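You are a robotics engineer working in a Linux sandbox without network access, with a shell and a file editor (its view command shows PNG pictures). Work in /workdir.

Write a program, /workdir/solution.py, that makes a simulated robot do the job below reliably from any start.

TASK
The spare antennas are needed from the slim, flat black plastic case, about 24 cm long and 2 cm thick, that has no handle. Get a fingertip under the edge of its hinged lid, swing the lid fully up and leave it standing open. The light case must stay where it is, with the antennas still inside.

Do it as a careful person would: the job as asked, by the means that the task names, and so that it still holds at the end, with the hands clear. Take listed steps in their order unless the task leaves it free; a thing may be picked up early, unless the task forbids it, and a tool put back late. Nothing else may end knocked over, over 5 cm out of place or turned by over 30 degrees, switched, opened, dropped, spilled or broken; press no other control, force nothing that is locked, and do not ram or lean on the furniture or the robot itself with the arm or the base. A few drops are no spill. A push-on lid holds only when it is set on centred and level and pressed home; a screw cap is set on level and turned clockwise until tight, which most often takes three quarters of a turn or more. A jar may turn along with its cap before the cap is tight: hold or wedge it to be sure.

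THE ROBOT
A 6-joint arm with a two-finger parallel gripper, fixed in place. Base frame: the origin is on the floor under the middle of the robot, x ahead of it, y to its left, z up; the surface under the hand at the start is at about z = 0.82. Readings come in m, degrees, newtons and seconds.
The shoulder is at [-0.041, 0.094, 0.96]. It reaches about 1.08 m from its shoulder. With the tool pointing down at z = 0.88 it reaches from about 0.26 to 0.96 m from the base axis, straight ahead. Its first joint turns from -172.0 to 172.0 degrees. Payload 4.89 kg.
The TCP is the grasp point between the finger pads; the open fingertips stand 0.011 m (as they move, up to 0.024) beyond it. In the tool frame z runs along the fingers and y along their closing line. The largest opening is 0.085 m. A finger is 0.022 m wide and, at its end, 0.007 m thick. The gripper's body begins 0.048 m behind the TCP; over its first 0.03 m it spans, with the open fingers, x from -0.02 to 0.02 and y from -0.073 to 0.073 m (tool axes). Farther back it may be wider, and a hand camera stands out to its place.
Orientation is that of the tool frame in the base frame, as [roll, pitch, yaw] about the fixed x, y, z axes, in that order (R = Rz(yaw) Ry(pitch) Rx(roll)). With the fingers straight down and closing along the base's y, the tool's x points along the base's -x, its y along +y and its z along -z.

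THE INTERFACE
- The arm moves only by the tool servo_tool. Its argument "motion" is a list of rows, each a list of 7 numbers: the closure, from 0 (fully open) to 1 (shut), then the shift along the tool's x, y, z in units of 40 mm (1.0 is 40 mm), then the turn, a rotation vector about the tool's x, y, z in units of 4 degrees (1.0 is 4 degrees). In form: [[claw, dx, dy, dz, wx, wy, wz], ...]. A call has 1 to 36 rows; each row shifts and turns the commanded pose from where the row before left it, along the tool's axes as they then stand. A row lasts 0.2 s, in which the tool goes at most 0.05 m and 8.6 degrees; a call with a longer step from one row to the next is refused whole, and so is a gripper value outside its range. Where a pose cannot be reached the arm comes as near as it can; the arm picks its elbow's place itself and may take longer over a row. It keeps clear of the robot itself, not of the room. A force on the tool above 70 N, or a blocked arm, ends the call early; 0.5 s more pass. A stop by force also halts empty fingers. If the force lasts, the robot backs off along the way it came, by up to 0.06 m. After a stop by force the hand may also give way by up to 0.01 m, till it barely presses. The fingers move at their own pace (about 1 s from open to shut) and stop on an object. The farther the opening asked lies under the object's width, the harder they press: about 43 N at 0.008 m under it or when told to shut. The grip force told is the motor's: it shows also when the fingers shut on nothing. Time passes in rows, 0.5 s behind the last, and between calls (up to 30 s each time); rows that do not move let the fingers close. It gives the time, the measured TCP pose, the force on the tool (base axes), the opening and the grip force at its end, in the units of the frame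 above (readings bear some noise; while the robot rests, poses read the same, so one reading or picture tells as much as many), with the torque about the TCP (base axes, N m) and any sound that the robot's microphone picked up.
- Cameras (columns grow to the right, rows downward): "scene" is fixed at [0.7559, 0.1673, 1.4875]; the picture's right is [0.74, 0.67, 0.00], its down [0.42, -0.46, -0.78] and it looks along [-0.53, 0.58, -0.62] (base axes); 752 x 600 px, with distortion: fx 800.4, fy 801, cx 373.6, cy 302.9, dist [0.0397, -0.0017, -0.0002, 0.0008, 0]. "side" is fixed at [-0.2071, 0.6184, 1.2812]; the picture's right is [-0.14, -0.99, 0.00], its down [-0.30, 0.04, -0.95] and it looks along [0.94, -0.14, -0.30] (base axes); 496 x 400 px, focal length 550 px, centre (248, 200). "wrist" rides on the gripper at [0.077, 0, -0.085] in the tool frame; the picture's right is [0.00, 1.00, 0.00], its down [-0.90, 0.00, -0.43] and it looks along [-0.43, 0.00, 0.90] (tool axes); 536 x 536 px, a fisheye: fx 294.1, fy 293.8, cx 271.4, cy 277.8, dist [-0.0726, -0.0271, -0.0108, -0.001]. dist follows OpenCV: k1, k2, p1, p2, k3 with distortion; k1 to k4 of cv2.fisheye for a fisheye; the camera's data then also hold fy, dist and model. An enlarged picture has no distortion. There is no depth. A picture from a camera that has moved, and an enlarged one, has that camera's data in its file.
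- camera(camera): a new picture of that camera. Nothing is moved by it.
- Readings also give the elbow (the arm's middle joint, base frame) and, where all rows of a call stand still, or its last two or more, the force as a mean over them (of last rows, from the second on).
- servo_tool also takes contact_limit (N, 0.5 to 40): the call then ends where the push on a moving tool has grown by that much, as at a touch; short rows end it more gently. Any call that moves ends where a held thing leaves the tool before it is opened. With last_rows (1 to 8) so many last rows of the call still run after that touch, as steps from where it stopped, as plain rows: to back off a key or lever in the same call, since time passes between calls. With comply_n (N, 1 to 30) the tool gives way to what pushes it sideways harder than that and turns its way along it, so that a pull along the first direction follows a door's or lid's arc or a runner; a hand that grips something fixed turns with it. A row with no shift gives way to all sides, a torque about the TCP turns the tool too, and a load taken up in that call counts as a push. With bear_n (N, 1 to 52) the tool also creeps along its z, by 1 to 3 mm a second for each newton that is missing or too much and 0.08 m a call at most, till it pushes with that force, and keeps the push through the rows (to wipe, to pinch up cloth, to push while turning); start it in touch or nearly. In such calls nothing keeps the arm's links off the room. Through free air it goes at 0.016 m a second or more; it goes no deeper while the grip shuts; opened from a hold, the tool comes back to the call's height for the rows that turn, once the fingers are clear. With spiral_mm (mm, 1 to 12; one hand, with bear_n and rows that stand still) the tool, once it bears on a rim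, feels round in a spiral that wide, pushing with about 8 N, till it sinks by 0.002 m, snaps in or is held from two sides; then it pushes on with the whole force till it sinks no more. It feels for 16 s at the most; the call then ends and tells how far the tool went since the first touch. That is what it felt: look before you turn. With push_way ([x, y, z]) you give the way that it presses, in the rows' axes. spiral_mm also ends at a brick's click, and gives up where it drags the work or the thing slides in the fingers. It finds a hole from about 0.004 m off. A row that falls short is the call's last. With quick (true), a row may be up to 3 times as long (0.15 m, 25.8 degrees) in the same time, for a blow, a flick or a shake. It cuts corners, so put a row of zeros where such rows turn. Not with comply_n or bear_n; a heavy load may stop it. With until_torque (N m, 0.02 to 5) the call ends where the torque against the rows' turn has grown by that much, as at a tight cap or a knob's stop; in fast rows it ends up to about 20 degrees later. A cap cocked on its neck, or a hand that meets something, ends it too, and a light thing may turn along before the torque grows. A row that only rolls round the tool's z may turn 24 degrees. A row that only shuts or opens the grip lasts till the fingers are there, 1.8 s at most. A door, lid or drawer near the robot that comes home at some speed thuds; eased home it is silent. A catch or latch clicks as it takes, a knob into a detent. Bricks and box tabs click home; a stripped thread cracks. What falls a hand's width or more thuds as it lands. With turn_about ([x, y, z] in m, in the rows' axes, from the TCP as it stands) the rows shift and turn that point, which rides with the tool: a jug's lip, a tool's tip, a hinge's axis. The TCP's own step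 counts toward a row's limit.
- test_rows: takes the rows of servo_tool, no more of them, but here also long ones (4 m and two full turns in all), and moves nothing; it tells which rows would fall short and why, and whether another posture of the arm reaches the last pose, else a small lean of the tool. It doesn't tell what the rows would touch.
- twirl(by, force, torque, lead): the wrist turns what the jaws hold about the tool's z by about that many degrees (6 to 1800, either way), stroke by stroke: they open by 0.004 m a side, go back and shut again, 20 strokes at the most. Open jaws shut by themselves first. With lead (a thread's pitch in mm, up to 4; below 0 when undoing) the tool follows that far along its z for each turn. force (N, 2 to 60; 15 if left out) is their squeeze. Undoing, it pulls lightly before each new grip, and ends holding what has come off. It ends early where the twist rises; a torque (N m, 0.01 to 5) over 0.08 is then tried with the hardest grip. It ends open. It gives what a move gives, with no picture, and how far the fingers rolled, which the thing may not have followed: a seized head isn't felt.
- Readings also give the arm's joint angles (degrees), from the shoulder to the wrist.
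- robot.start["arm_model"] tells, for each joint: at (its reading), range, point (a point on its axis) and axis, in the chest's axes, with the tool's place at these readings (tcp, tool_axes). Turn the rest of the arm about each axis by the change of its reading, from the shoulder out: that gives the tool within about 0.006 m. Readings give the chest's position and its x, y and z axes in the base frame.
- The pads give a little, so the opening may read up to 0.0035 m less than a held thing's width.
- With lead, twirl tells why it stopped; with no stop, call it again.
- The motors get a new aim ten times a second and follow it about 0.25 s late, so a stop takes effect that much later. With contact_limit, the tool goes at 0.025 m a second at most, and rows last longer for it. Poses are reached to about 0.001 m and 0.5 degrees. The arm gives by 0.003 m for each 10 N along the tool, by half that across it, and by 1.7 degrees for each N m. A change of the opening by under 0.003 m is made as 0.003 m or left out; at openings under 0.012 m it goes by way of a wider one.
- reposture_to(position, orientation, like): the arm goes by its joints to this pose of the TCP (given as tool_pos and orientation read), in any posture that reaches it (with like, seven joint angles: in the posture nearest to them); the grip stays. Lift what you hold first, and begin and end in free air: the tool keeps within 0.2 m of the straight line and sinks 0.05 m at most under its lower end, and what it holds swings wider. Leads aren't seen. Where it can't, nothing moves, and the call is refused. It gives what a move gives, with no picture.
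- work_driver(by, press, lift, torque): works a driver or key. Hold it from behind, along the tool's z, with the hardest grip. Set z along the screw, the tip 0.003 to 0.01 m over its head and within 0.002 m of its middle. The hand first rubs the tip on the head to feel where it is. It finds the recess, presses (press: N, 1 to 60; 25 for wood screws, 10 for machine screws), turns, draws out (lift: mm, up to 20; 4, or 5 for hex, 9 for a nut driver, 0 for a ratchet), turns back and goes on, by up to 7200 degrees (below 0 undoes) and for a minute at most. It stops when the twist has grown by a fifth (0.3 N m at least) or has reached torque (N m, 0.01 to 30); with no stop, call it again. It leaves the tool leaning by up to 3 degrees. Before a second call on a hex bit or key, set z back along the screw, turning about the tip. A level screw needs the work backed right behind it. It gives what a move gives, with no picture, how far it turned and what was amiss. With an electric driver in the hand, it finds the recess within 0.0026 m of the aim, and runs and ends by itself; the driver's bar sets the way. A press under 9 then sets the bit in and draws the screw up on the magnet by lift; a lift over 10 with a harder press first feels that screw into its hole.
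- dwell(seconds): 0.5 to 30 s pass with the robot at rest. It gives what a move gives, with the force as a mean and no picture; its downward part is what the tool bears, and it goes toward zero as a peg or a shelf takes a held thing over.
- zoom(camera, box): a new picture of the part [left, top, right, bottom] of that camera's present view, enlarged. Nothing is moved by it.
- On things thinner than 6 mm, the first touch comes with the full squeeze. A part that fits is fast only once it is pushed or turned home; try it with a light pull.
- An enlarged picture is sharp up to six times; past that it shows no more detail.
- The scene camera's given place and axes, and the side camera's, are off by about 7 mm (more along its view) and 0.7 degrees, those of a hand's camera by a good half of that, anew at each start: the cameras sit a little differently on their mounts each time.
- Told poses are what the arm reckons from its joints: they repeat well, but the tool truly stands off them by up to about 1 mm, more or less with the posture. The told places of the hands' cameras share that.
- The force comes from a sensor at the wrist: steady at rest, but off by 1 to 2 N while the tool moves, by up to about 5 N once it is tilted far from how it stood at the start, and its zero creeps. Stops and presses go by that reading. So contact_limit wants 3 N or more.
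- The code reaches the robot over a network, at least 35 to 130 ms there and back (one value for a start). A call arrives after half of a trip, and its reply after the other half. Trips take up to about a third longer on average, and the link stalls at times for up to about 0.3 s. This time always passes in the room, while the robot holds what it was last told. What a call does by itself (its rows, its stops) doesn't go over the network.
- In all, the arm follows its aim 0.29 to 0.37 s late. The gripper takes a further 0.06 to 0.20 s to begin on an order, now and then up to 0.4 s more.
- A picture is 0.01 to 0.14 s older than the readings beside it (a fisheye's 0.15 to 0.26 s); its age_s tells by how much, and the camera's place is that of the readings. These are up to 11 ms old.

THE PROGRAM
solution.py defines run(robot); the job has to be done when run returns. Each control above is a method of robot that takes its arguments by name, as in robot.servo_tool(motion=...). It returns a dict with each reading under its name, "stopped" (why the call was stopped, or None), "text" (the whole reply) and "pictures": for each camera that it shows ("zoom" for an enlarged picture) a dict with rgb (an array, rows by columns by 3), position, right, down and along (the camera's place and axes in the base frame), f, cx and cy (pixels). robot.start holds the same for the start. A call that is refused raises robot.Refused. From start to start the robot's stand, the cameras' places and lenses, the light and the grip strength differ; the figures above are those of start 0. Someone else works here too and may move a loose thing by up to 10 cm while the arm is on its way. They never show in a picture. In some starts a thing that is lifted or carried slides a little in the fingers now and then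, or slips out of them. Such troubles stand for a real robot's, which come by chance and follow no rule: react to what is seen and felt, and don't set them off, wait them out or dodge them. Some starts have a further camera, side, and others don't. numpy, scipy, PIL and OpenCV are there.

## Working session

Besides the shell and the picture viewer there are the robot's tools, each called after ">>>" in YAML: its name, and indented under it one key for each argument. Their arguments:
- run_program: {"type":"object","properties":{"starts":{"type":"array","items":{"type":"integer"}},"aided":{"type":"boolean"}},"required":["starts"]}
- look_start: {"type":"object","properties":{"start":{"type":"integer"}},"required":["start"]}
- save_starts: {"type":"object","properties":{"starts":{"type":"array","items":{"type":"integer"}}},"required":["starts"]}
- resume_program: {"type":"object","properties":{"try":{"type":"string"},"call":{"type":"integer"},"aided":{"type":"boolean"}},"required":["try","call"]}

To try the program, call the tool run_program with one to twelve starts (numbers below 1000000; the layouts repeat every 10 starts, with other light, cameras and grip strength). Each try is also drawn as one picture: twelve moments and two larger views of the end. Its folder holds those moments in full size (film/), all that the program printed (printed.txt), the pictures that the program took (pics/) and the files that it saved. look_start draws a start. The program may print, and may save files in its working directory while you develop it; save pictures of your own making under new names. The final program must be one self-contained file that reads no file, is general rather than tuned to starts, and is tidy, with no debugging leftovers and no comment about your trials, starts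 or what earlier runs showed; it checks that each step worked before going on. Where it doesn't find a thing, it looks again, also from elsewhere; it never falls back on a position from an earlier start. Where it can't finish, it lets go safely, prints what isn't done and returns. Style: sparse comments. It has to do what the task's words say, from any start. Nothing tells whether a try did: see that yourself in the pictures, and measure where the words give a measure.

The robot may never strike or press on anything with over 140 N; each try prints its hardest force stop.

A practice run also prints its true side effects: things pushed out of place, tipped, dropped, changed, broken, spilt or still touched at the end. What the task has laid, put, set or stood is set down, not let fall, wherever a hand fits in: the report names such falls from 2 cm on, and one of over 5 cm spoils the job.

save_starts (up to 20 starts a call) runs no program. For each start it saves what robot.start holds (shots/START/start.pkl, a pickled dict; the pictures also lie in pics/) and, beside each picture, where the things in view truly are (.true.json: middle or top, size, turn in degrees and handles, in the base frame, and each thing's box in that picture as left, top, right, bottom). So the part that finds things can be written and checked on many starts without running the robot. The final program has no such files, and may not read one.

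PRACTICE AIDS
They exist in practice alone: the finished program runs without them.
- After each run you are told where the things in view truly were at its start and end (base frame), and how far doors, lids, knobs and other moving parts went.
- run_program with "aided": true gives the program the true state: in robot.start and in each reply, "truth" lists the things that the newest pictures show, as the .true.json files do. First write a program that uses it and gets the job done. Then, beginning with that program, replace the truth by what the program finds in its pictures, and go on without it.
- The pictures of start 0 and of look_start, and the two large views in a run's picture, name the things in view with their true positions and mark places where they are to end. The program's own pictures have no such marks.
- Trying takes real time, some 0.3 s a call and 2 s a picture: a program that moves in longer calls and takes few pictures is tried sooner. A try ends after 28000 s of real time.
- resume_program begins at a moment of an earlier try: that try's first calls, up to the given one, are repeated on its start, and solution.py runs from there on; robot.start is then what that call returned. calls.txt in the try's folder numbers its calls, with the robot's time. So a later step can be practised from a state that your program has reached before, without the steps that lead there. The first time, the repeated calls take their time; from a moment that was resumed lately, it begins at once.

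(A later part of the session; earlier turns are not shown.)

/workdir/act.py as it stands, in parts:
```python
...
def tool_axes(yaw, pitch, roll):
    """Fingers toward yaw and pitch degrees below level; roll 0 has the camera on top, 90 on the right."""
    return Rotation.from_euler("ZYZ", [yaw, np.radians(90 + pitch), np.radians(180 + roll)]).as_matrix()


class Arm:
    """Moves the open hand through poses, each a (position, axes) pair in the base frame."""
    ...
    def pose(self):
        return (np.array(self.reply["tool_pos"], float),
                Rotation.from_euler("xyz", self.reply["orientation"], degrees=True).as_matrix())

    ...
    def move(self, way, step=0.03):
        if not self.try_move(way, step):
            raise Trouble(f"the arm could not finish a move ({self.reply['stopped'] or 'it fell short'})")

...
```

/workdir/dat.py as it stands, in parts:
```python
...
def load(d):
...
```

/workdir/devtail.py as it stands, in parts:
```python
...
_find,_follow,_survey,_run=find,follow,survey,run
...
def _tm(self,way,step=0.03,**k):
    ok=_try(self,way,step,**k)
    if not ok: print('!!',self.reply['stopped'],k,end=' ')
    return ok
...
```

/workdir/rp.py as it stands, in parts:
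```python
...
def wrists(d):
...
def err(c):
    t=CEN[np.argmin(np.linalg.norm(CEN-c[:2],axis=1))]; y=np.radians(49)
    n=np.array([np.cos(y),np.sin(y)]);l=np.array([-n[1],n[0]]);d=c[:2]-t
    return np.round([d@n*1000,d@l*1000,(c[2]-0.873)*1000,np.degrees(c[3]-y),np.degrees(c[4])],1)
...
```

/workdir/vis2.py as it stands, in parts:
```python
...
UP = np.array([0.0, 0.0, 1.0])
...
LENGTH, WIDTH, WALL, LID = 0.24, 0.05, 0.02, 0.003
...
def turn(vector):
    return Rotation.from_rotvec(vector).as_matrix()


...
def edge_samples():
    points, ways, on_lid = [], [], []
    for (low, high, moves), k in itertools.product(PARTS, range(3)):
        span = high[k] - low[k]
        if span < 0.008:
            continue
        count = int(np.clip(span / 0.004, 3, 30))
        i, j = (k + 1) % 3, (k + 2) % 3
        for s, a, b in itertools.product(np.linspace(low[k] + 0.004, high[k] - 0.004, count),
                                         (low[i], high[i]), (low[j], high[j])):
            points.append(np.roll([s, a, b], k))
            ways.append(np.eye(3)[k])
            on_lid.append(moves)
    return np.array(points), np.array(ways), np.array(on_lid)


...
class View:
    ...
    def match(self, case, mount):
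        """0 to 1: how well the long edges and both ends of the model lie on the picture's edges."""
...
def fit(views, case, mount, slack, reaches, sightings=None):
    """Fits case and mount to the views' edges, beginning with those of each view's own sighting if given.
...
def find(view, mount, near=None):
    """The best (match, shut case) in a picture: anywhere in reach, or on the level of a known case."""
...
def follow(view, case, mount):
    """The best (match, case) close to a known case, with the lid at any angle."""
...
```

>>> run_program:
  starts: [104,108,113,114,115,116,117,118]
  aided: true

```text
start 104: the program ran to its end; ended at 63 s after 39 calls; force stops 0; side effects: none; picture: runs/012_start104/film.png
truly, at the start (base frame, m): antenna case lid middle [0.435, 0.717, 0.895], turned to -0.0 degrees (shut 0.0, open 95.0); inverter test button middle [-0.092, 0.474, 0.995], slid to -0.0 (shut 0.0, open 0.004); inverter middle [-0.106, 0.559, 0.905], turned 45.0 degrees; dust blower power switch middle [0.366, 0.159, 0.958], turned to -0.0 degrees (shut 0.0, open 50.0); dust blower middle [0.356, 0.252, 0.924], turned -143.0 degrees
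truly, at the end (base frame, m): antenna case lid middle [0.454, 0.74, 0.921], turned to 95.0 degrees (shut 0.0, open 95.0); video antenna middle [0.478, 0.683, 0.883], turned 139.0 degrees; antenna case middle [0.436, 0.719, 0.883], turned 49.0 degrees; video antenna middle [0.395, 0.756, 0.883], turned 139.0 degrees; inverter test button middle [-0.092, 0.474, 0.995], slid to -0.0 (shut 0.0, open 0.004); dust blower middle [0.356, 0.252, 0.924], turned -143.0 degrees; dust blower power switch middle [0.366, 0.159, 0.958], turned to -0.0 degrees (shut 0.0, open 50.0); inverter plug middle [0.115, 0.921, 0.95], turned -45.0 degrees; inverter cord middle [0.053, 0.812, 0.839]; inverter middle [-0.106, 0.559, 0.905], turned 45.0 degrees
truly, parts that move: antenna case lid turns from 0 (shut) to 95 (open) degrees: -0 at the start, -0 to 95 on the way, 95 at the end; inverter test button slides from 0 (shut) to 4 (open) mm: -0 at the start, -0 to -0 on the way, -0 at the end; dust blower power switch turns from 0 (shut) to 50 (open) degrees: -0 at the start, -0 to -0 on the way, -0 at the end
f0.00 f0.90 f0.34 f0.80 f0.90 f0.85 f0.73 f0.90 
  S [0.1, 1.3, -0.0, 0.2, 0.9] [ 6.21 -1.75 -2.87 -3.36  7.76 -1.44]
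  F0.80 [0.3, 1.4, 0.4, 0.2, 0.7] lid -0.0 moved [-0.0, -0.0, -0.0, -0.0] f0.74 
  F0.91 [0.1, 1.3, 0.0, 0.1, 0.3] lid 12.3 moved [-0.0, -0.0, -0.0, -0.0] f0.51 
  F0.76 [0.3, 1.5, -0.4, 0.1, -0.1] lid 95.0 moved [1.4, -0.1, -0.0, -0.0] f0.60 The lid stands open at 95 degrees; the case is 2 mm from where it was measured.

start 108: the program ran to its end; ended at 67 s after 39 calls; force stops 0; side effects: none; picture: runs/012_start108/film.png
truly, at the start (base frame, m): antenna case lid middle [0.47, 0.682, 0.895], turned to -0.0 degrees (shut 0.0, open 95.0); dust blower power switch middle [0.401, 0.124, 0.958], turned to -0.0 degrees (shut 0.0, open 50.0); dust blower middle [0.391, 0.216, 0.924], turned -143.0 degrees; dust blower cord middle [0.723, 0.218, 0.832]
truly, at the end (base frame, m): antenna case lid middle [0.49, 0.705, 0.921], turned to 95.0 degrees (shut 0.0, open 95.0); video antenna middle [0.514, 0.648, 0.883], turned 139.0 degrees; antenna case middle [0.472, 0.684, 0.883], turned 49.0 degrees; video antenna middle [0.43, 0.72, 0.883], turned 139.0 degrees; inverter test button middle [-0.057, 0.438, 0.995], slid to -0.0 (shut 0.0, open 0.004); dust blower middle [0.391, 0.216, 0.924], turned -143.0 degrees; dust blower power switch middle [0.401, 0.124, 0.958], turned to -0.0 degrees (shut 0.0, open 50.0); inverter plug middle [0.15, 0.885, 0.95], turned -45.0 degrees; inverter cord middle [0.088, 0.777, 0.839]; inverter middle [-0.071, 0.523, 0.905], turned 45.0 degrees
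truly, parts that move: antenna case lid turns from 0 (shut) to 95 (open) degrees: -0 at the start, -0 to 95 on the way, 95 at the end; dust blower power switch turns from 0 (shut) to 50 (open) degrees: -0 at the start, -0 to -0 on the way, -0 at the end; inverter test button slides from 0 (shut) to 4 (open) mm: -0 at the start, -0 to -0 on the way, -0 at the end
f0.34 f0.84 f0.94 f0.74 f0.80 f0.87 f0.72 f0.82 
  S [-0.7, -1.0, -0.4, 0.0, 0.6] [ 2.24  2.62 -0.39 -9.08 -5.22 -1.3 ]
  F0.79 [-0.9, -0.5, -0.2, 0.0, 0.5] lid -0.0 moved [-0.0, -0.0, -0.0, -0.0] f0.76 
  F0.87 [-0.5, -0.6, -0.6, 0.0, 0.2] lid 12.6 moved [-0.0, -0.0, -0.0, -0.0] f0.43 
  F0.66 [0.5, -0.9, -1.3, 0.3, -0.4] lid 95.0 moved [1.4, -0.1, -0.0, -0.0] f0.54 The lid stands open at 95 degrees; the case is 3 mm from where it was measured.

start 113: the program ran to its end; ended at 65 s after 39 calls; force stops 0; side effects: none; picture: runs/012_start113/film.png
truly, at the start (base frame, m): antenna case lid middle [0.506, 0.647, 0.895], turned to -0.0 degrees (shut 0.0, open 95.0); dust blower power switch middle [0.437, 0.088, 0.958], turned to -0.0 degrees (shut 0.0, open 50.0); dust blower middle [0.426, 0.181, 0.924], turned -143.0 degrees; dust blower cord middle [0.758, 0.183, 0.832]; dust blower plug middle [0.922, 0.215, 0.93], turned -45.0 degrees
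truly, at the end (base frame, m): antenna case lid middle [0.526, 0.671, 0.921], turned to 95.0 degrees (shut 0.0, open 95.0); video antenna middle [0.55, 0.614, 0.883], turned 139.0 degrees; antenna case middle [0.509, 0.65, 0.883], turned 49.0 degrees; video antenna middle [0.467, 0.686, 0.883], turned 139.0 degrees; inverter test button middle [-0.021, 0.403, 0.995], slid to -0.0 (shut 0.0, open 0.004); dust blower middle [0.426, 0.181, 0.924], turned -143.0 degrees; dust blower power switch middle [0.437, 0.088, 0.958], turned to -0.0 degrees (shut 0.0, open 50.0); inverter plug middle [0.186, 0.85, 0.95], turned -45.0 degrees; inverter cord middle [0.124, 0.741, 0.839]; inverter middle [-0.035, 0.488, 0.905], turned 45.0 degrees
truly, parts that move: antenna case lid turns from 0 (shut) to 95 (open) degrees: -0 at the start, -0 to 95 on the way, 95 at the end; dust blower power switch turns from 0 (shut) to 50 (open) degrees: -0 at the start, -0 to -0 on the way, -0 at the end; inverter test button slides from 0 (shut) to 4 (open) mm: -0 at the start, -0 to -0 on the way, -0 at the end
f0.14 f0.80 f0.93 f0.82 f0.85 f0.81 f0.82 f0.85 
  S [1.9, -0.1, -0.7, 0.1, 0.8] [ 0.11  2.97  2.33  0.3  -4.89  1.14]
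  F0.83 [1.6, -0.1, -0.3, 0.2, 0.6] lid -0.0 moved [-0.0, -0.0, -0.0, -0.0] f0.81 
  F0.91 [1.8, 0.2, -0.7, 0.2, 0.5] lid 6.9 moved [-0.0, -0.0, -0.0, -0.0] f0.51 
  F0.71 [1.7, -0.6, -0.9, 0.7, -0.0] lid 95.0 moved [3.6, 0.5, -0.0, -0.0] f0.52 The lid stands open at 95 degrees; the case is 3 mm from where it was measured.

start 114: the program ran to its end; ended at 65 s after 39 calls; force stops 0; side effects: none; picture: runs/012_start114/film.png
truly, at the start (base frame, m): antenna case lid middle [0.435, 0.717, 0.895], turned to -0.0 degrees (shut 0.0, open 95.0); inverter test button middle [-0.092, 0.474, 0.995], slid to -0.0 (shut 0.0, open 0.004); inverter middle [-0.106, 0.559, 0.905], turned 45.0 degrees
truly, at the end (base frame, m): antenna case lid middle [0.455, 0.74, 0.921], turned to 94.2 degrees (shut 0.0, open 95.0); video antenna middle [0.479, 0.684, 0.883], turned 139.0 degrees; antenna case middle [0.437, 0.72, 0.883], turned 49.0 degrees; video antenna middle [0.395, 0.756, 0.883], turned 139.0 degrees; inverter test button middle [-0.092, 0.474, 0.995], slid to -0.0 (shut 0.0, open 0.004); dust blower middle [0.356, 0.252, 0.924], turned -143.0 degrees; dust blower power switch middle [0.366, 0.159, 0.958], turned to -0.0 degrees (shut 0.0, open 50.0); inverter plug middle [0.115, 0.921, 0.95], turned -45.0 degrees; inverter cord middle [0.053, 0.812, 0.839]; inverter middle [-0.106, 0.559, 0.905], turned 45.0 degrees
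truly, parts that move: antenna case lid turns from 0 (shut) to 95 (open) degrees: -0 at the start, -0 to 94.2 on the way, 94.2 at the end; inverter test button slides from 0 (shut) to 4 (open) mm: -0 at the start, -0 to -0 on the way, -0 at the end; dust blower power switch turns from 0 (shut) to 50 (open) degrees: -0 at the start, -0 to -0 on the way, -0 at the end
f0.39 f0.85 f0.86 f0.89 f0.90 f0.84 f0.84 f0.89 
  S [-0.5, 0.5, -0.6, 0.0, 0.9] [ 3.04 -0.1  -1.7  -1.3   2.78 -1.3 ]
  F0.85 [-0.2, 0.4, -0.2, 0.2, 0.6] lid -0.0 moved [-0.0, -0.0, -0.0, -0.0] f0.83 
  F0.95 [-0.5, 0.5, -0.8, 0.1, 0.4] lid 11.1 moved [-0.0, -0.0, -0.0, -0.0] f0.53 
  F0.73 [0.4, 0.4, -0.9, 0.3, -0.1] lid 94.2 moved [1.4, -0.1, -0.0, -0.0] f0.55 The lid stands open at 94 degrees; the case is 2 mm from where it was measured.

start 115: the program ran to its end; ended at 68 s after 39 calls; force stops 0; side effects: none; picture: runs/012_start115/film.png
truly, at the start (base frame, m): antenna case lid middle [0.47, 0.682, 0.895], turned to -0.0 degrees (shut 0.0, open 95.0); inverter test button middle [-0.056, 0.438, 0.995], slid to -0.0 (shut 0.0, open 0.004); inverter middle [-0.071, 0.523, 0.905], turned 45.0 degrees
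truly, at the end (base frame, m): antenna case lid middle [0.491, 0.705, 0.921], turned to 95.0 degrees (shut 0.0, open 95.0); video antenna middle [0.514, 0.649, 0.883], turned 139.0 degrees; antenna case middle [0.473, 0.685, 0.883], turned 49.0 degrees; video antenna middle [0.431, 0.721, 0.883], turned 139.0 degrees; inverter test button middle [-0.056, 0.438, 0.995], slid to -0.0 (shut 0.0, open 0.004); dust blower middle [0.391, 0.216, 0.924], turned -143.0 degrees; dust blower power switch middle [0.401, 0.124, 0.958], turned to -0.0 degrees (shut 0.0, open 50.0); inverter plug middle [0.15, 0.885, 0.95], turned -45.0 degrees; inverter cord middle [0.088, 0.777, 0.839]; inverter middle [-0.071, 0.523, 0.905], turned 45.0 degrees
truly, parts that move: antenna case lid turns from 0 (shut) to 95 (open) degrees: -0 at the start, -0 to 95 on the way, 95 at the end; inverter test button slides from 0 (shut) to 4 (open) mm: -0 at the start, -0 to -0 on the way, -0 at the end; dust blower power switch turns from 0 (shut) to 50 (open) degrees: -0 at the start, -0 to -0 on the way, -0 at the end
f0.41 f0.93 f0.96 f0.85 f0.89 f0.81 f0.79 f0.89 
  S [0.8, -1.0, -0.6, 0.1, 0.8] [-6.39  1.1  -2.78 -1.91  2.52  0.82]
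  F0.86 [0.5, -0.8, -0.3, 0.3, 0.6] lid -0.0 moved [-0.0, -0.0, -0.0, -0.0] f0.84 
  F0.92 [0.4, -0.8, -0.5, 0.2, 0.6] lid 8.2 moved [-0.0, -0.0, -0.0, -0.0] f0.51 
  F0.72 [0.7, -0.3, -1.2, 0.3, -0.4] lid 95.0 moved [2.8, -0.2, -0.0, -0.0] f0.54 The lid stands open at 95 degrees; the case is 3 mm from where it was measured.

start 116: the program ran to its end; ended at 66 s after 39 calls; force stops 0; side effects: none; picture: runs/012_start116/film.png
truly, at the start (base frame, m): antenna case lid middle [0.506, 0.647, 0.895], turned to -0.0 degrees (shut 0.0, open 95.0); inverter test button middle [-0.021, 0.403, 0.995], slid to -0.0 (shut 0.0, open 0.004); inverter middle [-0.035, 0.488, 0.905], turned 45.0 degrees; inverter cord middle [0.124, 0.741, 0.839]; inverter plug middle [0.186, 0.85, 0.95], turned -45.0 degrees; inverter output lead middle [0.063, 0.758, 0.826]
truly, at the end (base frame, m): antenna case lid middle [0.526, 0.67, 0.921], turned to 95.0 degrees (shut 0.0, open 95.0); video antenna middle [0.55, 0.614, 0.883], turned 139.0 degrees; antenna case middle [0.508, 0.65, 0.883], turned 49.0 degrees; video antenna middle [0.466, 0.685, 0.883], turned 139.0 degrees; dust blower middle [0.426, 0.181, 0.924], turned -143.0 degrees; inverter plug middle [0.186, 0.85, 0.95], turned -45.0 degrees; dust blower power switch middle [0.437, 0.088, 0.958], turned to -0.0 degrees (shut 0.0, open 50.0); inverter cord middle [0.124, 0.741, 0.839]; inverter middle [-0.035, 0.488, 0.905], turned 45.0 degrees
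truly, parts that move: antenna case lid turns from 0 (shut) to 95 (open) degrees: -0 at the start, -0 to 95 on the way, 95 at the end; inverter test button slides from 0 (shut) to 4 (open) mm: -0 at the start, -0 to -0 on the way, -0 at the end; dust blower power switch turns from 0 (shut) to 50 (open) degrees: -0 at the start, -0 to -0 on the way, -0 at the end
f0.27 f0.32 f0.78 f0.77 f0.78 f0.88 f0.71 f0.86 
  S [0.4, 0.2, -0.7, 0.1, 0.4] [ 0.33 -1.35 -1.21 -1.15 -0.38 -4.59]
  F0.83 [-0.1, 0.4, -0.3, 0.3, 0.4] lid -0.0 moved [-0.0, -0.0, -0.0, -0.0] f0.82 
  F0.89 [0.2, 0.5, -0.6, 0.3, 0.2] lid 9.5 moved [-0.0, -0.0, -0.0, -0.0] f0.47 
  F0.65 [0.2, -0.0, -1.2, 0.7, -0.4] lid 95.0 moved [3.6, 0.5, -0.0, -0.0] f0.55 The lid stands open at 95 degrees; the case is 3 mm from where it was measured.

start 117: the program ran to its end; ended at 66 s after 39 calls; force stops 0; side effects: none; picture: runs/012_start117/film.png
truly, at the start (base frame, m): antenna case lid middle [0.435, 0.717, 0.895], turned to -0.0 degrees (shut 0.0, open 95.0); inverter test button middle [-0.092, 0.474, 0.995], slid to -0.0 (shut 0.0, open 0.004); inverter middle [-0.106, 0.559, 0.905], turned 45.0 degrees; inverter cord middle [0.053, 0.812, 0.839]; inverter plug middle [0.115, 0.921, 0.95], turned -45.0 degrees; inverter output lead middle [-0.008, 0.829, 0.826]
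truly, at the end (base frame, m): antenna case lid middle [0.455, 0.74, 0.921], turned to 95.0 degrees (shut 0.0, open 95.0); video antenna middle [0.479, 0.684, 0.883], turned 139.0 degrees; antenna case middle [0.437, 0.72, 0.883], turned 49.0 degrees; video antenna middle [0.395, 0.755, 0.883], turned 139.0 degrees; dust blower middle [0.356, 0.252, 0.924], turned -143.0 degrees; dust blower power switch middle [0.366, 0.159, 0.958], turned to -0.0 degrees (shut 0.0, open 50.0); inverter plug middle [0.115, 0.921, 0.95], turned -45.0 degrees; inverter cord middle [0.053, 0.812, 0.839]; inverter middle [-0.106, 0.559, 0.905], turned 45.0 degrees
truly, parts that move: antenna case lid turns from 0 (shut) to 95 (open) degrees: -0 at the start, -0 to 95 on the way, 95 at the end; inverter test button slides from 0 (shut) to 4 (open) mm: -0 at the start, -0 to -0 on the way, -0 at the end; dust blower power switch turns from 0 (shut) to 50 (open) degrees: -0 at the start, -0 to -0 on the way, -0 at the end
f0.38 f0.88 f0.93 f0.80 f0.88 f0.87 f0.79 f0.84 
  S [0.6, -0.2, -0.1, 0.1, 0.8] [ 4.63  0.21  4.26  0.11 -1.36 -7.88]
  F0.82 [0.5, -0.1, 0.1, 0.2, 0.6] lid -0.0 moved [-0.0, -0.0, -0.0, -0.0] f0.78 
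  F0.93 [0.7, -0.3, -0.1, 0.2, 0.3] lid 11.2 moved [-0.0, -0.0, -0.0, -0.0] f0.56 
  F0.74 [0.6, -0.9, -0.5, 0.5, 0.0] lid 95.0 moved [2.2, 0.6, -0.0, -0.0] f0.56 The lid stands open at 95 degrees; the case is 2 mm from where it was measured.

start 118: the program ran to its end; ended at 65 s after 39 calls; force stops 0; side effects: none; picture: runs/012_start118/film.png
truly, at the start (base frame, m): antenna case lid middle [0.47, 0.682, 0.895], turned to -0.0 degrees (shut 0.0, open 95.0); dust blower power switch middle [0.401, 0.124, 0.958], turned to -0.0 degrees (shut 0.0, open 50.0); dust blower middle [0.391, 0.216, 0.924], turned -143.0 degrees
truly, at the end (base frame, m): antenna case lid middle [0.49, 0.705, 0.921], turned to 95.0 degrees (shut 0.0, open 95.0); video antenna middle [0.514, 0.648, 0.883], turned 139.0 degrees; antenna case middle [0.472, 0.684, 0.883], turned 49.0 degrees; video antenna middle [0.431, 0.721, 0.883], turned 139.0 degrees; dust blower middle [0.391, 0.216, 0.924], turned -143.0 degrees; inverter plug middle [0.15, 0.885, 0.95], turned -45.0 degrees; inverter cord middle [0.088, 0.777, 0.839]; inverter middle [-0.071, 0.523, 0.905], turned 45.0 degrees
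truly, parts that move: antenna case lid turns from 0 (shut) to 95 (open) degrees: -0 at the start, -0 to 95 on the way, 95 at the end; dust blower power switch turns from 0 (shut) to 50 (open) degrees: -0 at the start, -0 to -0 on the way, -0 at the end
f0.80 f0.75 f0.86 f0.78 f0.85 f0.83 f0.77 f0.86 
  S [0.1, 0.3, 0.0, 0.0, 0.6] [ 1.83  4.12 -2.94  1.37 -0.24  5.33]
  F0.85 [0.1, 0.6, 0.5, 0.1, 0.4] lid -0.0 moved [-0.0, -0.0, -0.0, -0.0] f0.84 
  F0.90 [0.2, 0.5, -0.1, 0.0, 0.3] lid 10.0 moved [-0.0, -0.0, -0.0, -0.0] f0.49 
  F0.66 [0.7, 1.3, -0.6, 0.2, -0.0] lid 95.0 moved [2.1, -0.9, -0.0, -0.0] f0.53 The lid stands open at 95 degrees; the case is 3 mm from where it was measured.
```

```bash
cd /workdir && python3 - <<'EOF'
s=open('vis2.py').read()
s=s.replace('''            points.append(np.roll([s, a, b], k))
            ways.append(np.eye(3)[k])
            on_lid.append(moves)
''','''            point = np.roll([s, a, b], k)
            if (point[0], point[2]) != (WIDTH / 2, WALL):  # the slit at the hinge is too fine to see
                points.append(point)
                ways.append(np.eye(3)[k])
                on_lid.append(moves)
''')
open('vis2.py','w').write(s)
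EOF
cat vis2.py act.py > solution.py && cat > t8.py <<'EOF'
from rp import *
import sys
Z=np.zeros(6)
for d in sorted(glob.glob(sys.argv[1])):
    V=wrists(d); m,c=S.find(V[2],Z); ss=[]; o=[]
    for v in V[3:7]:
        m,c=S.find(v,Z,c); ss.append(c)
    c,mt=S.fit(V[3:7],c,Z,[0.02, 0.02, 0.02, 0.1, 0.03] + [0.004] * 3 + [0.008] * 3,(4,2,2),ss)
    o.append(np.array([v.match(c,mt) for v in V[3:7]]))
    for v in V[7:]:
        m2,_=S.find(v,mt,c); m,c=S.follow(v,c,mt); o+=['| %.2f/%.2f'%(m,m2),round(np.degrees(c[4]),1)]
    print(d[-3:],*o,err(c))
EOF
python3 t8.py 'runs/012_*'
```

```text
104 [0.9  0.86 0.82 0.9 ] | 0.80/0.74 0.7 | 0.91/0.51 12.6 | 0.89/0.60 94.7 [ 1.4  1.2 -0.5  0.  94.7]
108 [0.79 0.84 0.73 0.87] | 0.79/0.76 0.5 | 0.87/0.45 12.8 | 0.84/0.53 94.5 [ 1.5 -0.5 -1.4  0.3 94.5]
113 [0.85 0.85 0.82 0.9 ] | 0.83/0.81 0.6 | 0.91/0.50 7.4 | 0.85/0.54 94.7 [ 4.9 -0.7 -0.9  0.7 94.7]
114 [0.9  0.88 0.85 0.9 ] | 0.85/0.83 0.6 | 0.95/0.54 11.5 | 0.87/0.55 93.9 [ 1.4  0.2 -0.9  0.2 93.9]
115 [0.88 0.83 0.8  0.92] | 0.86/0.84 0.6 | 0.92/0.50 8.8 | 0.87/0.56 94.5 [ 3.1 -0.1 -1.1  0.3 94.5]
116 [0.78 0.86 0.72 0.86] | 0.83/0.82 0.4 | 0.89/0.47 9.7 | 0.86/0.57 94.3 [ 3.4 -0.2 -1.2  0.7 94.3]
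117 [0.88 0.89 0.82 0.9 ] | 0.82/0.78 0.6 | 0.93/0.55 11.5 | 0.88/0.57 94.7 [ 2.5 -0.5 -0.5  0.5 94.7]
118 [0.84 0.84 0.75 0.89] | 0.85/0.84 0.4 | 0.90/0.50 10.3 | 0.82/0.53 94.7 [ 2.4  0.9 -0.6  0.1 94.7]
```

```bash
cd /workdir && cat > stress.py <<'EOF'


_search,_release,_swing,_find2,_survey2=search,release_catch,swing_lid,find,survey
_S={}
def _shift(c,what):
    g=_S['rng']; a=g.choice([90,-90,60,-60,120,-120,180]); d=0.1 if abs(a)==90 else 0.06 if a!=180 else 0.04
    c=c.copy(); c[:3]+=turn((c[3]+np.radians(a))*UP)@[d,0,0]; y=g.uniform(-0.25,0.25); c[3]+=y
    print('\n  SHIFT',what,a,d,round(y,2),end=' '); return c
def find(v,m,near=None):
    if not v.fisheye: return 0.0,None
    return _find2(v,m,near)
def search(arm):
    c=_search(arm); return _shift(c,'search') if _S['rng'].random()<0.6 else c
def survey(arm,c):
    c,m=_survey2(arm,c); return (_shift(c,'survey') if _S['rng'].random()<0.7 else c),m
def release_catch(arm,c):
    _S['r']=_S.get('r',0)+1
    if _S['r']==1 and _S['rng'].random()<0.4:
        print('\n  MISS',end=' '); c=c.copy(); c[:3]-=turn(c[3]*UP)@[0.012,0,0]
    _release(arm,c)
def swing_lid(arm,c):
    global OVERRUN
    _S['s']=_S.get('s',0)+1
    OVERRUN=float(_S['rng'].choice([-70,-50,-30,-15,-4])) if _S['s']==1 else 3.0
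    print('\n  SWING',95+OVERRUN,end=' '); _swing(arm,c)
def run(robot):
    _S['rng']=np.random.default_rng(int(abs(robot.start['tool_pos'][0])*1e4)); _run(robot)
EOF
cat vis2.py act.py devtail.py stress.py > solution.py; python3 -c "import solution"
```

```text
(no output)
```

>>> run_program:
  starts: [120,121,122,123,124,125,126,127]
  aided: true

```text
start 120: the program ran to its end; ended at 7 s after 7 calls; force stops 0; side effects: none; picture: runs/013_start120/film.png
truly, at the start (base frame, m): antenna case lid middle [0.506, 0.647, 0.895], turned to -0.0 degrees (shut 0.0, open 95.0); inverter test button middle [-0.021, 0.403, 0.995], slid to -0.0 (shut 0.0, open 0.004); inverter middle [-0.035, 0.488, 0.905], turned 45.0 degrees; inverter output lead middle [0.063, 0.758, 0.826]; inverter cord middle [0.124, 0.741, 0.839]; inverter plug middle [0.186, 0.85, 0.95], turned -45.0 degrees
truly, at the end (base frame, m): antenna case lid middle [0.506, 0.647, 0.895], turned to -0.0 degrees (shut 0.0, open 95.0); inverter test button middle [-0.021, 0.403, 0.995], slid to -0.0 (shut 0.0, open 0.004); inverter middle [-0.035, 0.488, 0.905], turned 45.0 degrees; inverter cord middle [0.124, 0.741, 0.839]; inverter output lead middle [0.063, 0.758, 0.826]
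truly, parts that move: antenna case lid turns from 0 (shut) to 95 (open) degrees: -0 at the start, -0 to -0 on the way, -0 at the end; inverter test button slides from 0 (shut) to 4 (open) mm: -0 at the start, -0 to -0 on the way, -0 at the end
f0.35 !! None {} The job is not done: the arm could not finish a move (it fell short).
!! None {'contact_limit': 8}

start 121: the program ran to its end; ended at 7 s after 7 calls; force stops 0; side effects: none; picture: runs/013_start121/film.png
truly, at the start (base frame, m): antenna case lid middle [0.435, 0.717, 0.895], turned to -0.0 degrees (shut 0.0, open 95.0); dust blower power switch middle [0.366, 0.159, 0.958], turned to -0.0 degrees (shut 0.0, open 50.0); dust blower middle [0.356, 0.252, 0.924], turned -143.0 degrees; antenna case middle [0.436, 0.718, 0.883], turned 49.0 degrees; inverter test button middle [-0.092, 0.474, 0.995], slid to -0.0 (shut 0.0, open 0.004)
truly, at the end (base frame, m): antenna case lid middle [0.435, 0.717, 0.895], turned to -0.0 degrees (shut 0.0, open 95.0); inverter test button middle [-0.092, 0.474, 0.995], slid to -0.0 (shut 0.0, open 0.004); inverter middle [-0.106, 0.559, 0.905], turned 45.0 degrees
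truly, parts that move: antenna case lid turns from 0 (shut) to 95 (open) degrees: -0 at the start, -0 to -0 on the way, -0 at the end; dust blower power switch turns from 0 (shut) to 50 (open) degrees: -0 at the start, -0 to -0 on the way, -0 at the end; inverter test button slides from 0 (shut) to 4 (open) mm: -0 at the start, -0 to -0 on the way, -0 at the end
f0.19 !! None {} The job is not done: the arm could not finish a move (it fell short).
!! None {'contact_limit': 8}

start 122: the program ran to its end; ended at 6 s after 7 calls; force stops 0; side effects: none; picture: runs/013_start122/film.png
truly, at the start (base frame, m): antenna case lid middle [0.47, 0.682, 0.895], turned to -0.0 degrees (shut 0.0, open 95.0); inverter test button middle [-0.056, 0.438, 0.995], slid to -0.0 (shut 0.0, open 0.004); inverter middle [-0.071, 0.523, 0.905], turned 45.0 degrees; inverter cord middle [0.088, 0.777, 0.839]; inverter output lead middle [0.027, 0.793, 0.826]; inverter plug middle [0.15, 0.885, 0.95], turned -45.0 degrees
truly, at the end (base frame, m): antenna case lid middle [0.47, 0.682, 0.895], turned to -0.0 degrees (shut 0.0, open 95.0); inverter test button middle [-0.056, 0.438, 0.995], slid to -0.0 (shut 0.0, open 0.004); inverter middle [-0.071, 0.523, 0.905], turned 45.0 degrees
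truly, parts that move: antenna case lid turns from 0 (shut) to 95 (open) degrees: -0 at the start, -0 to -0 on the way, -0 at the end; inverter test button slides from 0 (shut) to 4 (open) mm: -0 at the start, -0 to -0 on the way, -0 at the end
f0.13 !! None {} The job is not done: the arm could not finish a move (it fell short).
!! None {'contact_limit': 8}

start 123: the program ran to its end; ended at 104 s after 61 calls; force stops 0; side effects: none; picture: runs/013_start123/film.png
truly, at the start (base frame, m): antenna case lid middle [0.506, 0.647, 0.895], turned to -0.0 degrees (shut 0.0, open 95.0); dust blower power switch middle [0.437, 0.088, 0.958], turned to -0.0 degrees (shut 0.0, open 50.0); dust blower middle [0.426, 0.181, 0.924], turned -143.0 degrees
truly, at the end (base frame, m): antenna case lid middle [0.526, 0.671, 0.921], turned to 95.0 degrees (shut 0.0, open 95.0); video antenna middle [0.55, 0.614, 0.883], turned 139.0 degrees; antenna case middle [0.509, 0.65, 0.883], turned 49.0 degrees; video antenna middle [0.467, 0.686, 0.883], turned 139.0 degrees; dust blower middle [0.426, 0.181, 0.924], turned -143.0 degrees; dust blower power switch middle [0.437, 0.088, 0.958], turned to -0.0 degrees (shut 0.0, open 50.0); inverter plug middle [0.186, 0.85, 0.95], turned -45.0 degrees; inverter cord middle [0.124, 0.741, 0.839]; inverter middle [-0.035, 0.488, 0.905], turned 45.0 degrees
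truly, parts that move: antenna case lid turns from 0 (shut) to 95 (open) degrees: -0 at the start, -0 to 95 on the way, 95 at the end; dust blower power switch turns from 0 (shut) to 50 (open) degrees: -0 at the start, -0 to -0 on the way, -0 at the end
f0.80 f0.78 f0.84 f0.83 f0.74 f0.88 
  S [-1.0, 0.5, -0.4, 0.2, 0.8] [-4.89 -3.36 -3.9  -2.29  2.51  0.59]
  SHIFT survey 120 0.06 0.05 
  F0.06 [-43.4, 48.9, -3.2, 0.5, 11.0] lid -0.0 moved [-0.0, -0.0, -0.0, -0.0] f0.72 
  F0.91 [-1.2, 0.3, -0.3, 0.2, 0.9] lid -0.0 moved [-0.0, -0.0, -0.0, -0.0] f0.87 
  F0.88 [-1.3, 0.5, 0.0, 0.3, 0.7] lid -0.0 moved [-0.0, -0.0, -0.0, -0.0] f0.84 
  MISS 
  F0.91 [-1.2, 0.5, -0.1, 0.3, 0.9] lid -0.0 moved [-0.0, -0.0, -0.0, -0.0] f0.87 
  F0.86 [-1.1, 0.5, 0.2, 0.3, 0.7] lid -0.0 moved [-0.0, -0.0, -0.0, -0.0] f0.83 
  F0.93 [-1.3, 0.5, -0.3, 0.3, 0.6] lid 10.9 moved [-0.0, -0.0, -0.0, -0.0] f0.49 
  SWING 80.0 
  F0.90 [-0.5, 0.6, -0.8, 0.3, -0.6] lid 75.6 moved [1.4, -0.1, -0.0, -0.0] f0.56 
  SWING 98.0 
  F0.87 [-0.9, -0.0, -0.6, 0.5, -0.3] lid 95.0 moved [3.6, 0.5, -0.0, -0.0] f0.54 The lid stands open at 95 degrees; the case is 62 mm from where it was measured.

start 124: the program ran to its end; ended at 7 s after 7 calls; force stops 0; side effects: none; picture: runs/013_start124/film.png
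truly, at the start (base frame, m): antenna case lid middle [0.435, 0.717, 0.895], turned to -0.0 degrees (shut 0.0, open 95.0); inverter test button middle [-0.092, 0.474, 0.995], slid to -0.0 (shut 0.0, open 0.004); inverter middle [-0.106, 0.559, 0.905], turned 45.0 degrees
truly, at the end (base frame, m): antenna case lid middle [0.435, 0.717, 0.895], turned to -0.0 degrees (shut 0.0, open 95.0); inverter test button middle [-0.092, 0.474, 0.995], slid to -0.0 (shut 0.0, open 0.004); inverter middle [-0.106, 0.559, 0.905], turned 45.0 degrees
truly, parts that move: antenna case lid turns from 0 (shut) to 95 (open) degrees: -0 at the start, -0 to -0 on the way, -0 at the end; inverter test button slides from 0 (shut) to 4 (open) mm: -0 at the start, -0 to -0 on the way, -0 at the end
f0.32 !! None {} The job is not done: the arm could not finish a move (it fell short).
!! None {'contact_limit': 8}

start 125: the program ran to its end; ended at 87 s after 53 calls; force stops 0; side effects: none; picture: runs/013_start125/film.png
truly, at the start (base frame, m): antenna case lid middle [0.47, 0.682, 0.895], turned to -0.0 degrees (shut 0.0, open 95.0); dust blower middle [0.391, 0.216, 0.924], turned -143.0 degrees; dust blower power switch middle [0.401, 0.124, 0.958], turned to -0.0 degrees (shut 0.0, open 50.0); antenna case middle [0.471, 0.683, 0.883], turned 49.0 degrees; dust blower cord middle [0.723, 0.218, 0.832]
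truly, at the end (base frame, m): antenna case lid middle [0.492, 0.707, 0.921], turned to 95.0 degrees (shut 0.0, open 95.0); video antenna middle [0.516, 0.65, 0.883], turned 139.0 degrees; antenna case middle [0.475, 0.686, 0.883], turned 49.0 degrees; video antenna middle [0.433, 0.722, 0.883], turned 139.0 degrees; dust blower middle [0.391, 0.216, 0.924], turned -143.0 degrees; inverter plug middle [0.15, 0.885, 0.95], turned -45.0 degrees; inverter cord middle [0.088, 0.777, 0.839]; inverter middle [-0.071, 0.523, 0.905], turned 45.0 degrees
truly, parts that move: antenna case lid turns from 0 (shut) to 95 (open) degrees: -0 at the start, -0 to 95 on the way, 95 at the end; dust blower power switch turns from 0 (shut) to 50 (open) degrees: -0 at the start, -0 to -0 on the way, -0 at the end
f0.90 f0.68 
  SHIFT search 60 0.06 0.02 f0.74 f0.82 f0.75 f0.86 
  S [0.5, -0.0, -0.5, 0.1, 0.7] [ 1.4   0.4   5.07 -1.48  2.81  0.68]
  SHIFT survey 120 0.06 0.19 
  F0.05 [-28.6, 50.8, -1.2, 11.0, 0.6] lid -0.0 moved [-0.0, -0.0, -0.0, -0.0] f0.31 
  F0.08 [-27.4, 51.4, -0.2, 9.6, 45.7] lid -0.0 moved [-0.0, -0.0, -0.0, -0.0] f0.85 
  F0.90 [0.3, -0.2, -0.3, 0.2, 0.7] lid -0.0 moved [-0.0, -0.0, -0.0, -0.0] f0.87 
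  F0.79 [0.3, -0.5, 0.0, 0.2, 0.5] lid -0.0 moved [-0.0, -0.0, -0.0, -0.0] f0.77 
  F0.90 [0.7, -0.2, -0.4, 0.1, 0.4] lid 11.6 moved [-0.0, -0.0, -0.0, -0.0] f0.50 
  SWING 45.0 
  F0.86 [1.9, 1.1, -1.1, 0.2, -0.3] lid 42.9 moved [0.7, -0.8, -0.0, -0.0] f0.40 
  SWING 98.0 
  F0.84 [1.2, 0.6, -1.0, 0.5, -0.4] lid 95.0 moved [4.9, -1.1, -0.0, -0.0] f0.56 The lid stands open at 95 degrees; the case is 63 mm from where it was measured.

start 126: the program ran to its end; ended at 88 s after 53 calls; force stops 0; side effects: none; picture: runs/013_start126/film.png
truly, at the start (base frame, m): antenna case lid middle [0.505, 0.647, 0.895], turned to -0.0 degrees (shut 0.0, open 95.0); dust blower power switch middle [0.437, 0.089, 0.958], turned to -0.0 degrees (shut 0.0, open 50.0); dust blower middle [0.426, 0.181, 0.924], turned -143.0 degrees
truly, at the end (base frame, m): antenna case lid middle [0.526, 0.671, 0.921], turned to 95.0 degrees (shut 0.0, open 95.0); video antenna middle [0.55, 0.615, 0.883], turned 139.0 degrees; antenna case middle [0.508, 0.651, 0.883], turned 49.0 degrees; video antenna middle [0.467, 0.687, 0.883], turned 139.0 degrees; inverter test button middle [-0.021, 0.403, 0.995], slid to -0.0 (shut 0.0, open 0.004); dust blower middle [0.426, 0.181, 0.924], turned -143.0 degrees; dust blower power switch middle [0.437, 0.089, 0.958], turned to -0.0 degrees (shut 0.0, open 50.0); inverter plug middle [0.185, 0.85, 0.95], turned -45.0 degrees; inverter cord middle [0.124, 0.741, 0.839]; inverter middle [-0.035, 0.488, 0.905], turned 45.0 degrees
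truly, parts that move: antenna case lid turns from 0 (shut) to 95 (open) degrees: -0 at the start, -0 to 95 on the way, 95 at the end; dust blower power switch turns from 0 (shut) to 50 (open) degrees: -0 at the start, -0 to -0 on the way, -0 at the end; inverter test button slides from 0 (shut) to 4 (open) mm: -0 at the start, -0 to -0 on the way, -0 at the end
f0.63 f0.87 f0.88 f0.82 f0.80 f0.88 
  S [-1.2, -0.3, -0.7, 0.1, 0.8] [-1.23 -0.41 -1.74 -0.2  -0.44  3.97]
  SHIFT survey -60 0.06 0.15 
  F0.12 [14.2, -57.7, 2.2, 0.4, -0.2] lid -0.0 moved [-0.0, -0.0, -0.0, -0.0] f0.27 
  F0.18 [17.0, -51.6, -0.7, 2.5, 36.8] lid -0.0 moved [-0.0, -0.0, -0.0, -0.0] f0.78 
  F0.91 [-1.0, -0.3, -0.6, 0.1, 0.7] lid -0.0 moved [-0.0, -0.0, -0.0, -0.0] f0.88 
  F0.85 [-1.2, -0.0, -0.2, 0.2, 0.4] lid -0.0 moved [-0.0, -0.0, -0.0, -0.0] f0.84 
  F0.93 [-0.9, 0.0, -0.8, 0.2, 0.3] lid 8.9 moved [-0.0, -0.0, -0.0, -0.0] f0.51 
  SWING 80.0 
  F0.89 [0.1, 0.2, -1.4, 0.2, -0.7] lid 76.5 moved [1.4, -0.1, -0.0, -0.0] f0.54 
  SWING 98.0 
  F0.91 [-0.4, -0.1, -1.3, 0.3, -0.5] lid 95.0 moved [3.6, 0.5, -0.0, -0.0] f0.58 The lid stands open at 95 degrees; the case is 59 mm from where it was measured.

start 127: the program ran to its end; ended at 9 s after 7 calls; force stops 0; side effects: none; picture: runs/013_start127/film.png
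truly, at the start (base frame, m): antenna case lid middle [0.435, 0.717, 0.895], turned to -0.0 degrees (shut 0.0, open 95.0); inverter test button middle [-0.092, 0.474, 0.995], slid to -0.0 (shut 0.0, open 0.004); inverter middle [-0.106, 0.559, 0.905], turned 45.0 degrees
truly, at the end (base frame, m): antenna case lid middle [0.435, 0.717, 0.895], turned to -0.0 degrees (shut 0.0, open 95.0); inverter test button middle [-0.092, 0.474, 0.995], slid to -0.0 (shut 0.0, open 0.004); inverter middle [-0.106, 0.559, 0.905], turned 45.0 degrees
truly, parts that move: antenna case lid turns from 0 (shut) to 95 (open) degrees: -0 at the start, -0 to -0 on the way, -0 at the end; inverter test button slides from 0 (shut) to 4 (open) mm: -0 at the start, -0 to -0 on the way, -0 at the end
f0.36 !! None {} The job is not done: the arm could not finish a move (it fell short).
```

```bash
cd /workdir && python3 - <<'EOF'
s=open('devtail.py').read()
s=s.replace("print('!!',self.reply['stopped'],k,end=' ')","print('!!',self.reply['stopped'],k,way[-1][0]*1000,self.pose()[0]*1000,np.degrees(Rotation.from_matrix(self.pose()[1].T@way[-1][1]).as_rotvec()),self.reply['text'])")
open('devtail.py','w').write(s)
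EOF
cat vis2.py act.py devtail.py stress.py > solution.py; python3 -c "
import pickle;s=pickle.load(open('shots/0/start.pkl','rb'));print(s['arm_model'])"
```

```text
{'at': [46.88, -3.06, 0.0, 94.71, 91.63, 90.0, 46.83], 'range': [[-170.0, 170.0], [-95.0, 112.0], [0.0, 0.0], [2.0, 164.0], [-66.0, 273.0], [-170.0, 170.0], [-175.0, 175.0]], 'point': [[0.06, 0.0, 0.0], [-0.0407, 0.0943, 0.0], [-0.0407, 0.0943, 0.0], [0.0394, -0.0118, 0.4244], [0.3072, 0.2743, 0.4131], [0.2145, 0.3611, 0.4131], [0.2828, 0.434, 0.313]], 'axis': [[0.0, 0.0, 1.0], [-0.73, 0.6835, 0.0], [0.0, 0.0, 0.0], [-0.73, 0.6835, 0.0], [0.73, -0.6835, 0.0], [-0.6835, -0.73, 0.0004], [-0.0004, -0.0003, -1.0]], 'slides': [False, False, False, False, False, False, False], 'tcp': [0.2828, 0.434, 0.171], 'tool_axes': [[-1.0, -0.001, 0.0004], [-0.001, 1.0, -0.0003], [-0.0004, -0.0003, -1.0]]}
```

>>> run_program:
  starts: [120,127]
  aided: true

```text
start 120: the program ran to its end; ended at 7 s after 7 calls; force stops 0; side effects: none; picture: runs/014_start120/film.png
truly, at the start (base frame, m): antenna case lid middle [0.506, 0.647, 0.895], turned to -0.0 degrees (shut 0.0, open 95.0); inverter test button middle [-0.021, 0.403, 0.995], slid to -0.0 (shut 0.0, open 0.004); inverter middle [-0.035, 0.488, 0.905], turned 45.0 degrees; inverter output lead middle [0.063, 0.758, 0.826]; inverter cord middle [0.124, 0.741, 0.839]; inverter plug middle [0.186, 0.85, 0.95], turned -45.0 degrees
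truly, at the end (base frame, m): antenna case lid middle [0.506, 0.647, 0.895], turned to -0.0 degrees (shut 0.0, open 95.0); inverter test button middle [-0.021, 0.403, 0.995], slid to -0.0 (shut 0.0, open 0.004); inverter middle [-0.035, 0.488, 0.905], turned 45.0 degrees; inverter cord middle [0.124, 0.741, 0.839]; inverter output lead middle [0.063, 0.758, 0.826]
truly, parts that move: antenna case lid turns from 0 (shut) to 95 (open) degrees: -0 at the start, -0 to -0 on the way, -0 at the end; inverter test button slides from 0 (shut) to 4 (open) mm: -0 at the start, -0 to -0 on the way, -0 at the end
f0.36 !! None {} [  55.12  446.61 1150.  ] [  37.2  462.2 1150.1] [ -1.77  -1.67 -11.81] t: 5.6
tool_pos: [0.0372, 0.4622, 1.1501]
orientation: [178.8, 13.2, -109.2]
wrist_force: [-1.1, 0.3, 0.0]
ft_torque: [-0.05, -0.12, -0.02]
finger_gap: 0.0852
grip_force: 0.1
joint angles: [75.9, -13.8, 0.0, 105.3, 104.7, 89.9, 5.0]
elbow: [0.029, -0.0972, 1.3732]
out of reach, approached as far as the arm can: row 12 (row 12: the arm would meet the robot's body; short by 0.011 m and 6.0 degrees)
joints allow a turn about the tool's z of: [170.0, -180.0]
chest position: [0.0, 0.0001, 0.9599]
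chest axes: [[1.0, 0.0, 0.0], [0.0, 1.0, 0.0], [0.0, 0.0, 1.0]]
The job is not done: the arm could not finish a move (it fell short).
!! None {'contact_limit': 8} [  31.67  439.95 1247.44] [  37.1  462.2 1153.3] [-0.  -0.1 -0. ] t: 6.5
tool_pos: [0.0371, 0.4622, 1.1533]
orientation: [178.8, 13.1, -109.2]
wrist_force: [-0.8, -0.3, -0.5]
ft_torque: [0.05, -0.1, -0.03]
finger_gap: 0.0852
grip_force: 0.0
joint angles: [76.0, -13.8, 0.0, 104.8, 104.2, 90.0, 5.1]
elbow: [0.029, -0.0972, 1.3732]
out of reach, approached as far as the arm can: row 1 (row 1: the arm would meet the robot's body; short by 0.006 m and 0.0 degrees)
joints allow a turn about the tool's z of: [170.0, -180.0]
chest position: [0.0, 0.0001, 0.9599]
chest axes: [[1.0, 0.0, 0.0], [0.0, 1.0, 0.0], [0.0, 0.0, 1.0]]

start 127: the program ran to its end; ended at 9 s after 7 calls; force stops 0; side effects: none; picture: runs/014_start127/film.png
truly, at the start (base frame, m): antenna case lid middle [0.435, 0.717, 0.895], turned to -0.0 degrees (shut 0.0, open 95.0); inverter test button middle [-0.092, 0.474, 0.995], slid to -0.0 (shut 0.0, open 0.004); inverter middle [-0.106, 0.559, 0.905], turned 45.0 degrees
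truly, at the end (base frame, m): antenna case lid middle [0.435, 0.717, 0.895], turned to -0.0 degrees (shut 0.0, open 95.0); inverter test button middle [-0.092, 0.474, 0.995], slid to -0.0 (shut 0.0, open 0.004); inverter middle [-0.106, 0.559, 0.905], turned 45.0 degrees
truly, parts that move: antenna case lid turns from 0 (shut) to 95 (open) degrees: -0 at the start, -0 to -0 on the way, -0 at the end; inverter test button slides from 0 (shut) to 4 (open) mm: -0 at the start, -0 to -0 on the way, -0 at the end
f0.24 !! None {} [ 339.16  295.75 1150.  ] [ -35.6  423.1 1149.7] [ -4.78 -12.88 -36.35] t: 3.8
tool_pos: [-0.0356, 0.4231, 1.1497]
orientation: [179.5, 1.5, -175.5]
wrist_force: [0.2, -0.3, -0.7]
ft_torque: [0.06, 0.03, 0.01]
finger_gap: 0.0853
grip_force: 0.0
joint angles: [85.5, -10.9, 0.0, 99.0, 88.8, 91.4, 81.0]
elbow: [0.047, -0.0798, 1.3771]
out of reach, approached as far as the arm can: row 2 (row 2: the arm would meet the robot's body; short by 0.01 m and 1.0 degrees)
joints allow a turn about the tool's z of: [90.0, -250.0]
chest position: [0.0001, 0.0001, 0.96]
chest axes: [[1.0, 0.0, 0.0], [0.0, 1.0, 0.0], [0.0, 0.0, 1.0]]
The job is not done: the arm could not finish a move (it fell short).
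```

```bash
cd /workdir && python3 - <<'EOF'
import pickle,os,numpy as np
np.set_printoptions(suppress=True,linewidth=200,precision=2)
L=[]
for st in sorted(map(int,os.listdir('shots'))):
    s=pickle.load(open(f'shots/{st}/start.pkl','rb')); p=np.array(s['tool_pos'])
    L.append([st%1000,np.degrees(np.arctan2(p[1],p[0])),np.hypot(*p[:2]),p[2],s['orientation'][2],*np.array(s['joint angles'])[[0,1,3,6]]])
L=np.array(L); print(L[np.argsort(L[:,6])][:14]); print(L.min(0),L.max(0))
EOF
cat > probe.py <<'EOF'


def run(robot):
    arm=Arm(robot)
    arm.move([(np.array([0.36,0.44,1.15]),tool_axes(0.88,75,180))])
    for z in (1.15,1.25):
      for pitch in (90,75):
        for az in (10,30,50,60,70,80,90,100):
            a=np.radians(az); R=tool_axes(a,pitch,180); o=''
            arc=[(turn(b*UP)@[0.58,0,z],tool_axes(b,pitch,180)) for b in np.linspace(0.88,a,5)]
            way=arc+[(turn(a*UP)@[r,0,z],R) for r in np.arange(0.56,0.33,-0.02)]
            rows=list(arm.rows(way,0.15)); n0=len(list(arm.rows(arc,0.15)))
            t=robot.test_rows(motion=rows)['text']
            print(z,pitch,az,n0,len(rows),t[:150].replace('\n',' '))
EOF
cat vis2.py act.py probe.py > solution.py
```

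```text
[[  10.     56.13    0.44    1.11  180.     44.    -14.2   107.7    44.  ]
 [  18.     25.91    0.47    1.16  180.     10.7   -13.7    99.8    10.6 ]
 [  31.     24.44    0.47    1.17  179.9     9.1   -12.6    97.      9.2 ]
 [  19.     74.27    0.43    1.1   179.9    63.6   -12.5   107.8    63.7 ]
 [   1.     58.36    0.45    1.15 -179.7    47.    -12.1   100.     46.7 ]
 [  58.     13.95    0.48    1.1  -180.     -2.4   -11.6   107.     -2.4 ]
 [  24.     40.27    0.47    1.19  180.     27.1   -11.4    93.     27.1 ]
 [  50.     53.21    0.46    1.19  180.     41.5   -10.7    92.8    41.5 ]
 [  48.     43.38    0.48    1.18 -180.     30.8   -10.4    93.6    30.8 ]
 [ 939.      9.5     0.5     1.15  179.7    -6.9    -9.2    97.8    -6.6 ]
 [   4.     14.52    0.5     1.18 -180.     -1.     -8.6    92.     -1.  ]
 [  41.     41.64    0.5     1.15 -179.9    29.5    -7.9    96.3    29.4 ]
 [  17.     15.68    0.51    1.18  180.      0.6    -7.7    92.2     0.6 ]
 [  15.     81.61    0.46    1.1   180.     72.     -7.2   103.6    72.  ]]
[   0.      9.5     0.43    1.08 -180.     -6.9   -14.2    79.2    -6.6 ] [939.   101.23   0.63   1.19 180.    93.6   11.1  107.8   93.6 ]
```

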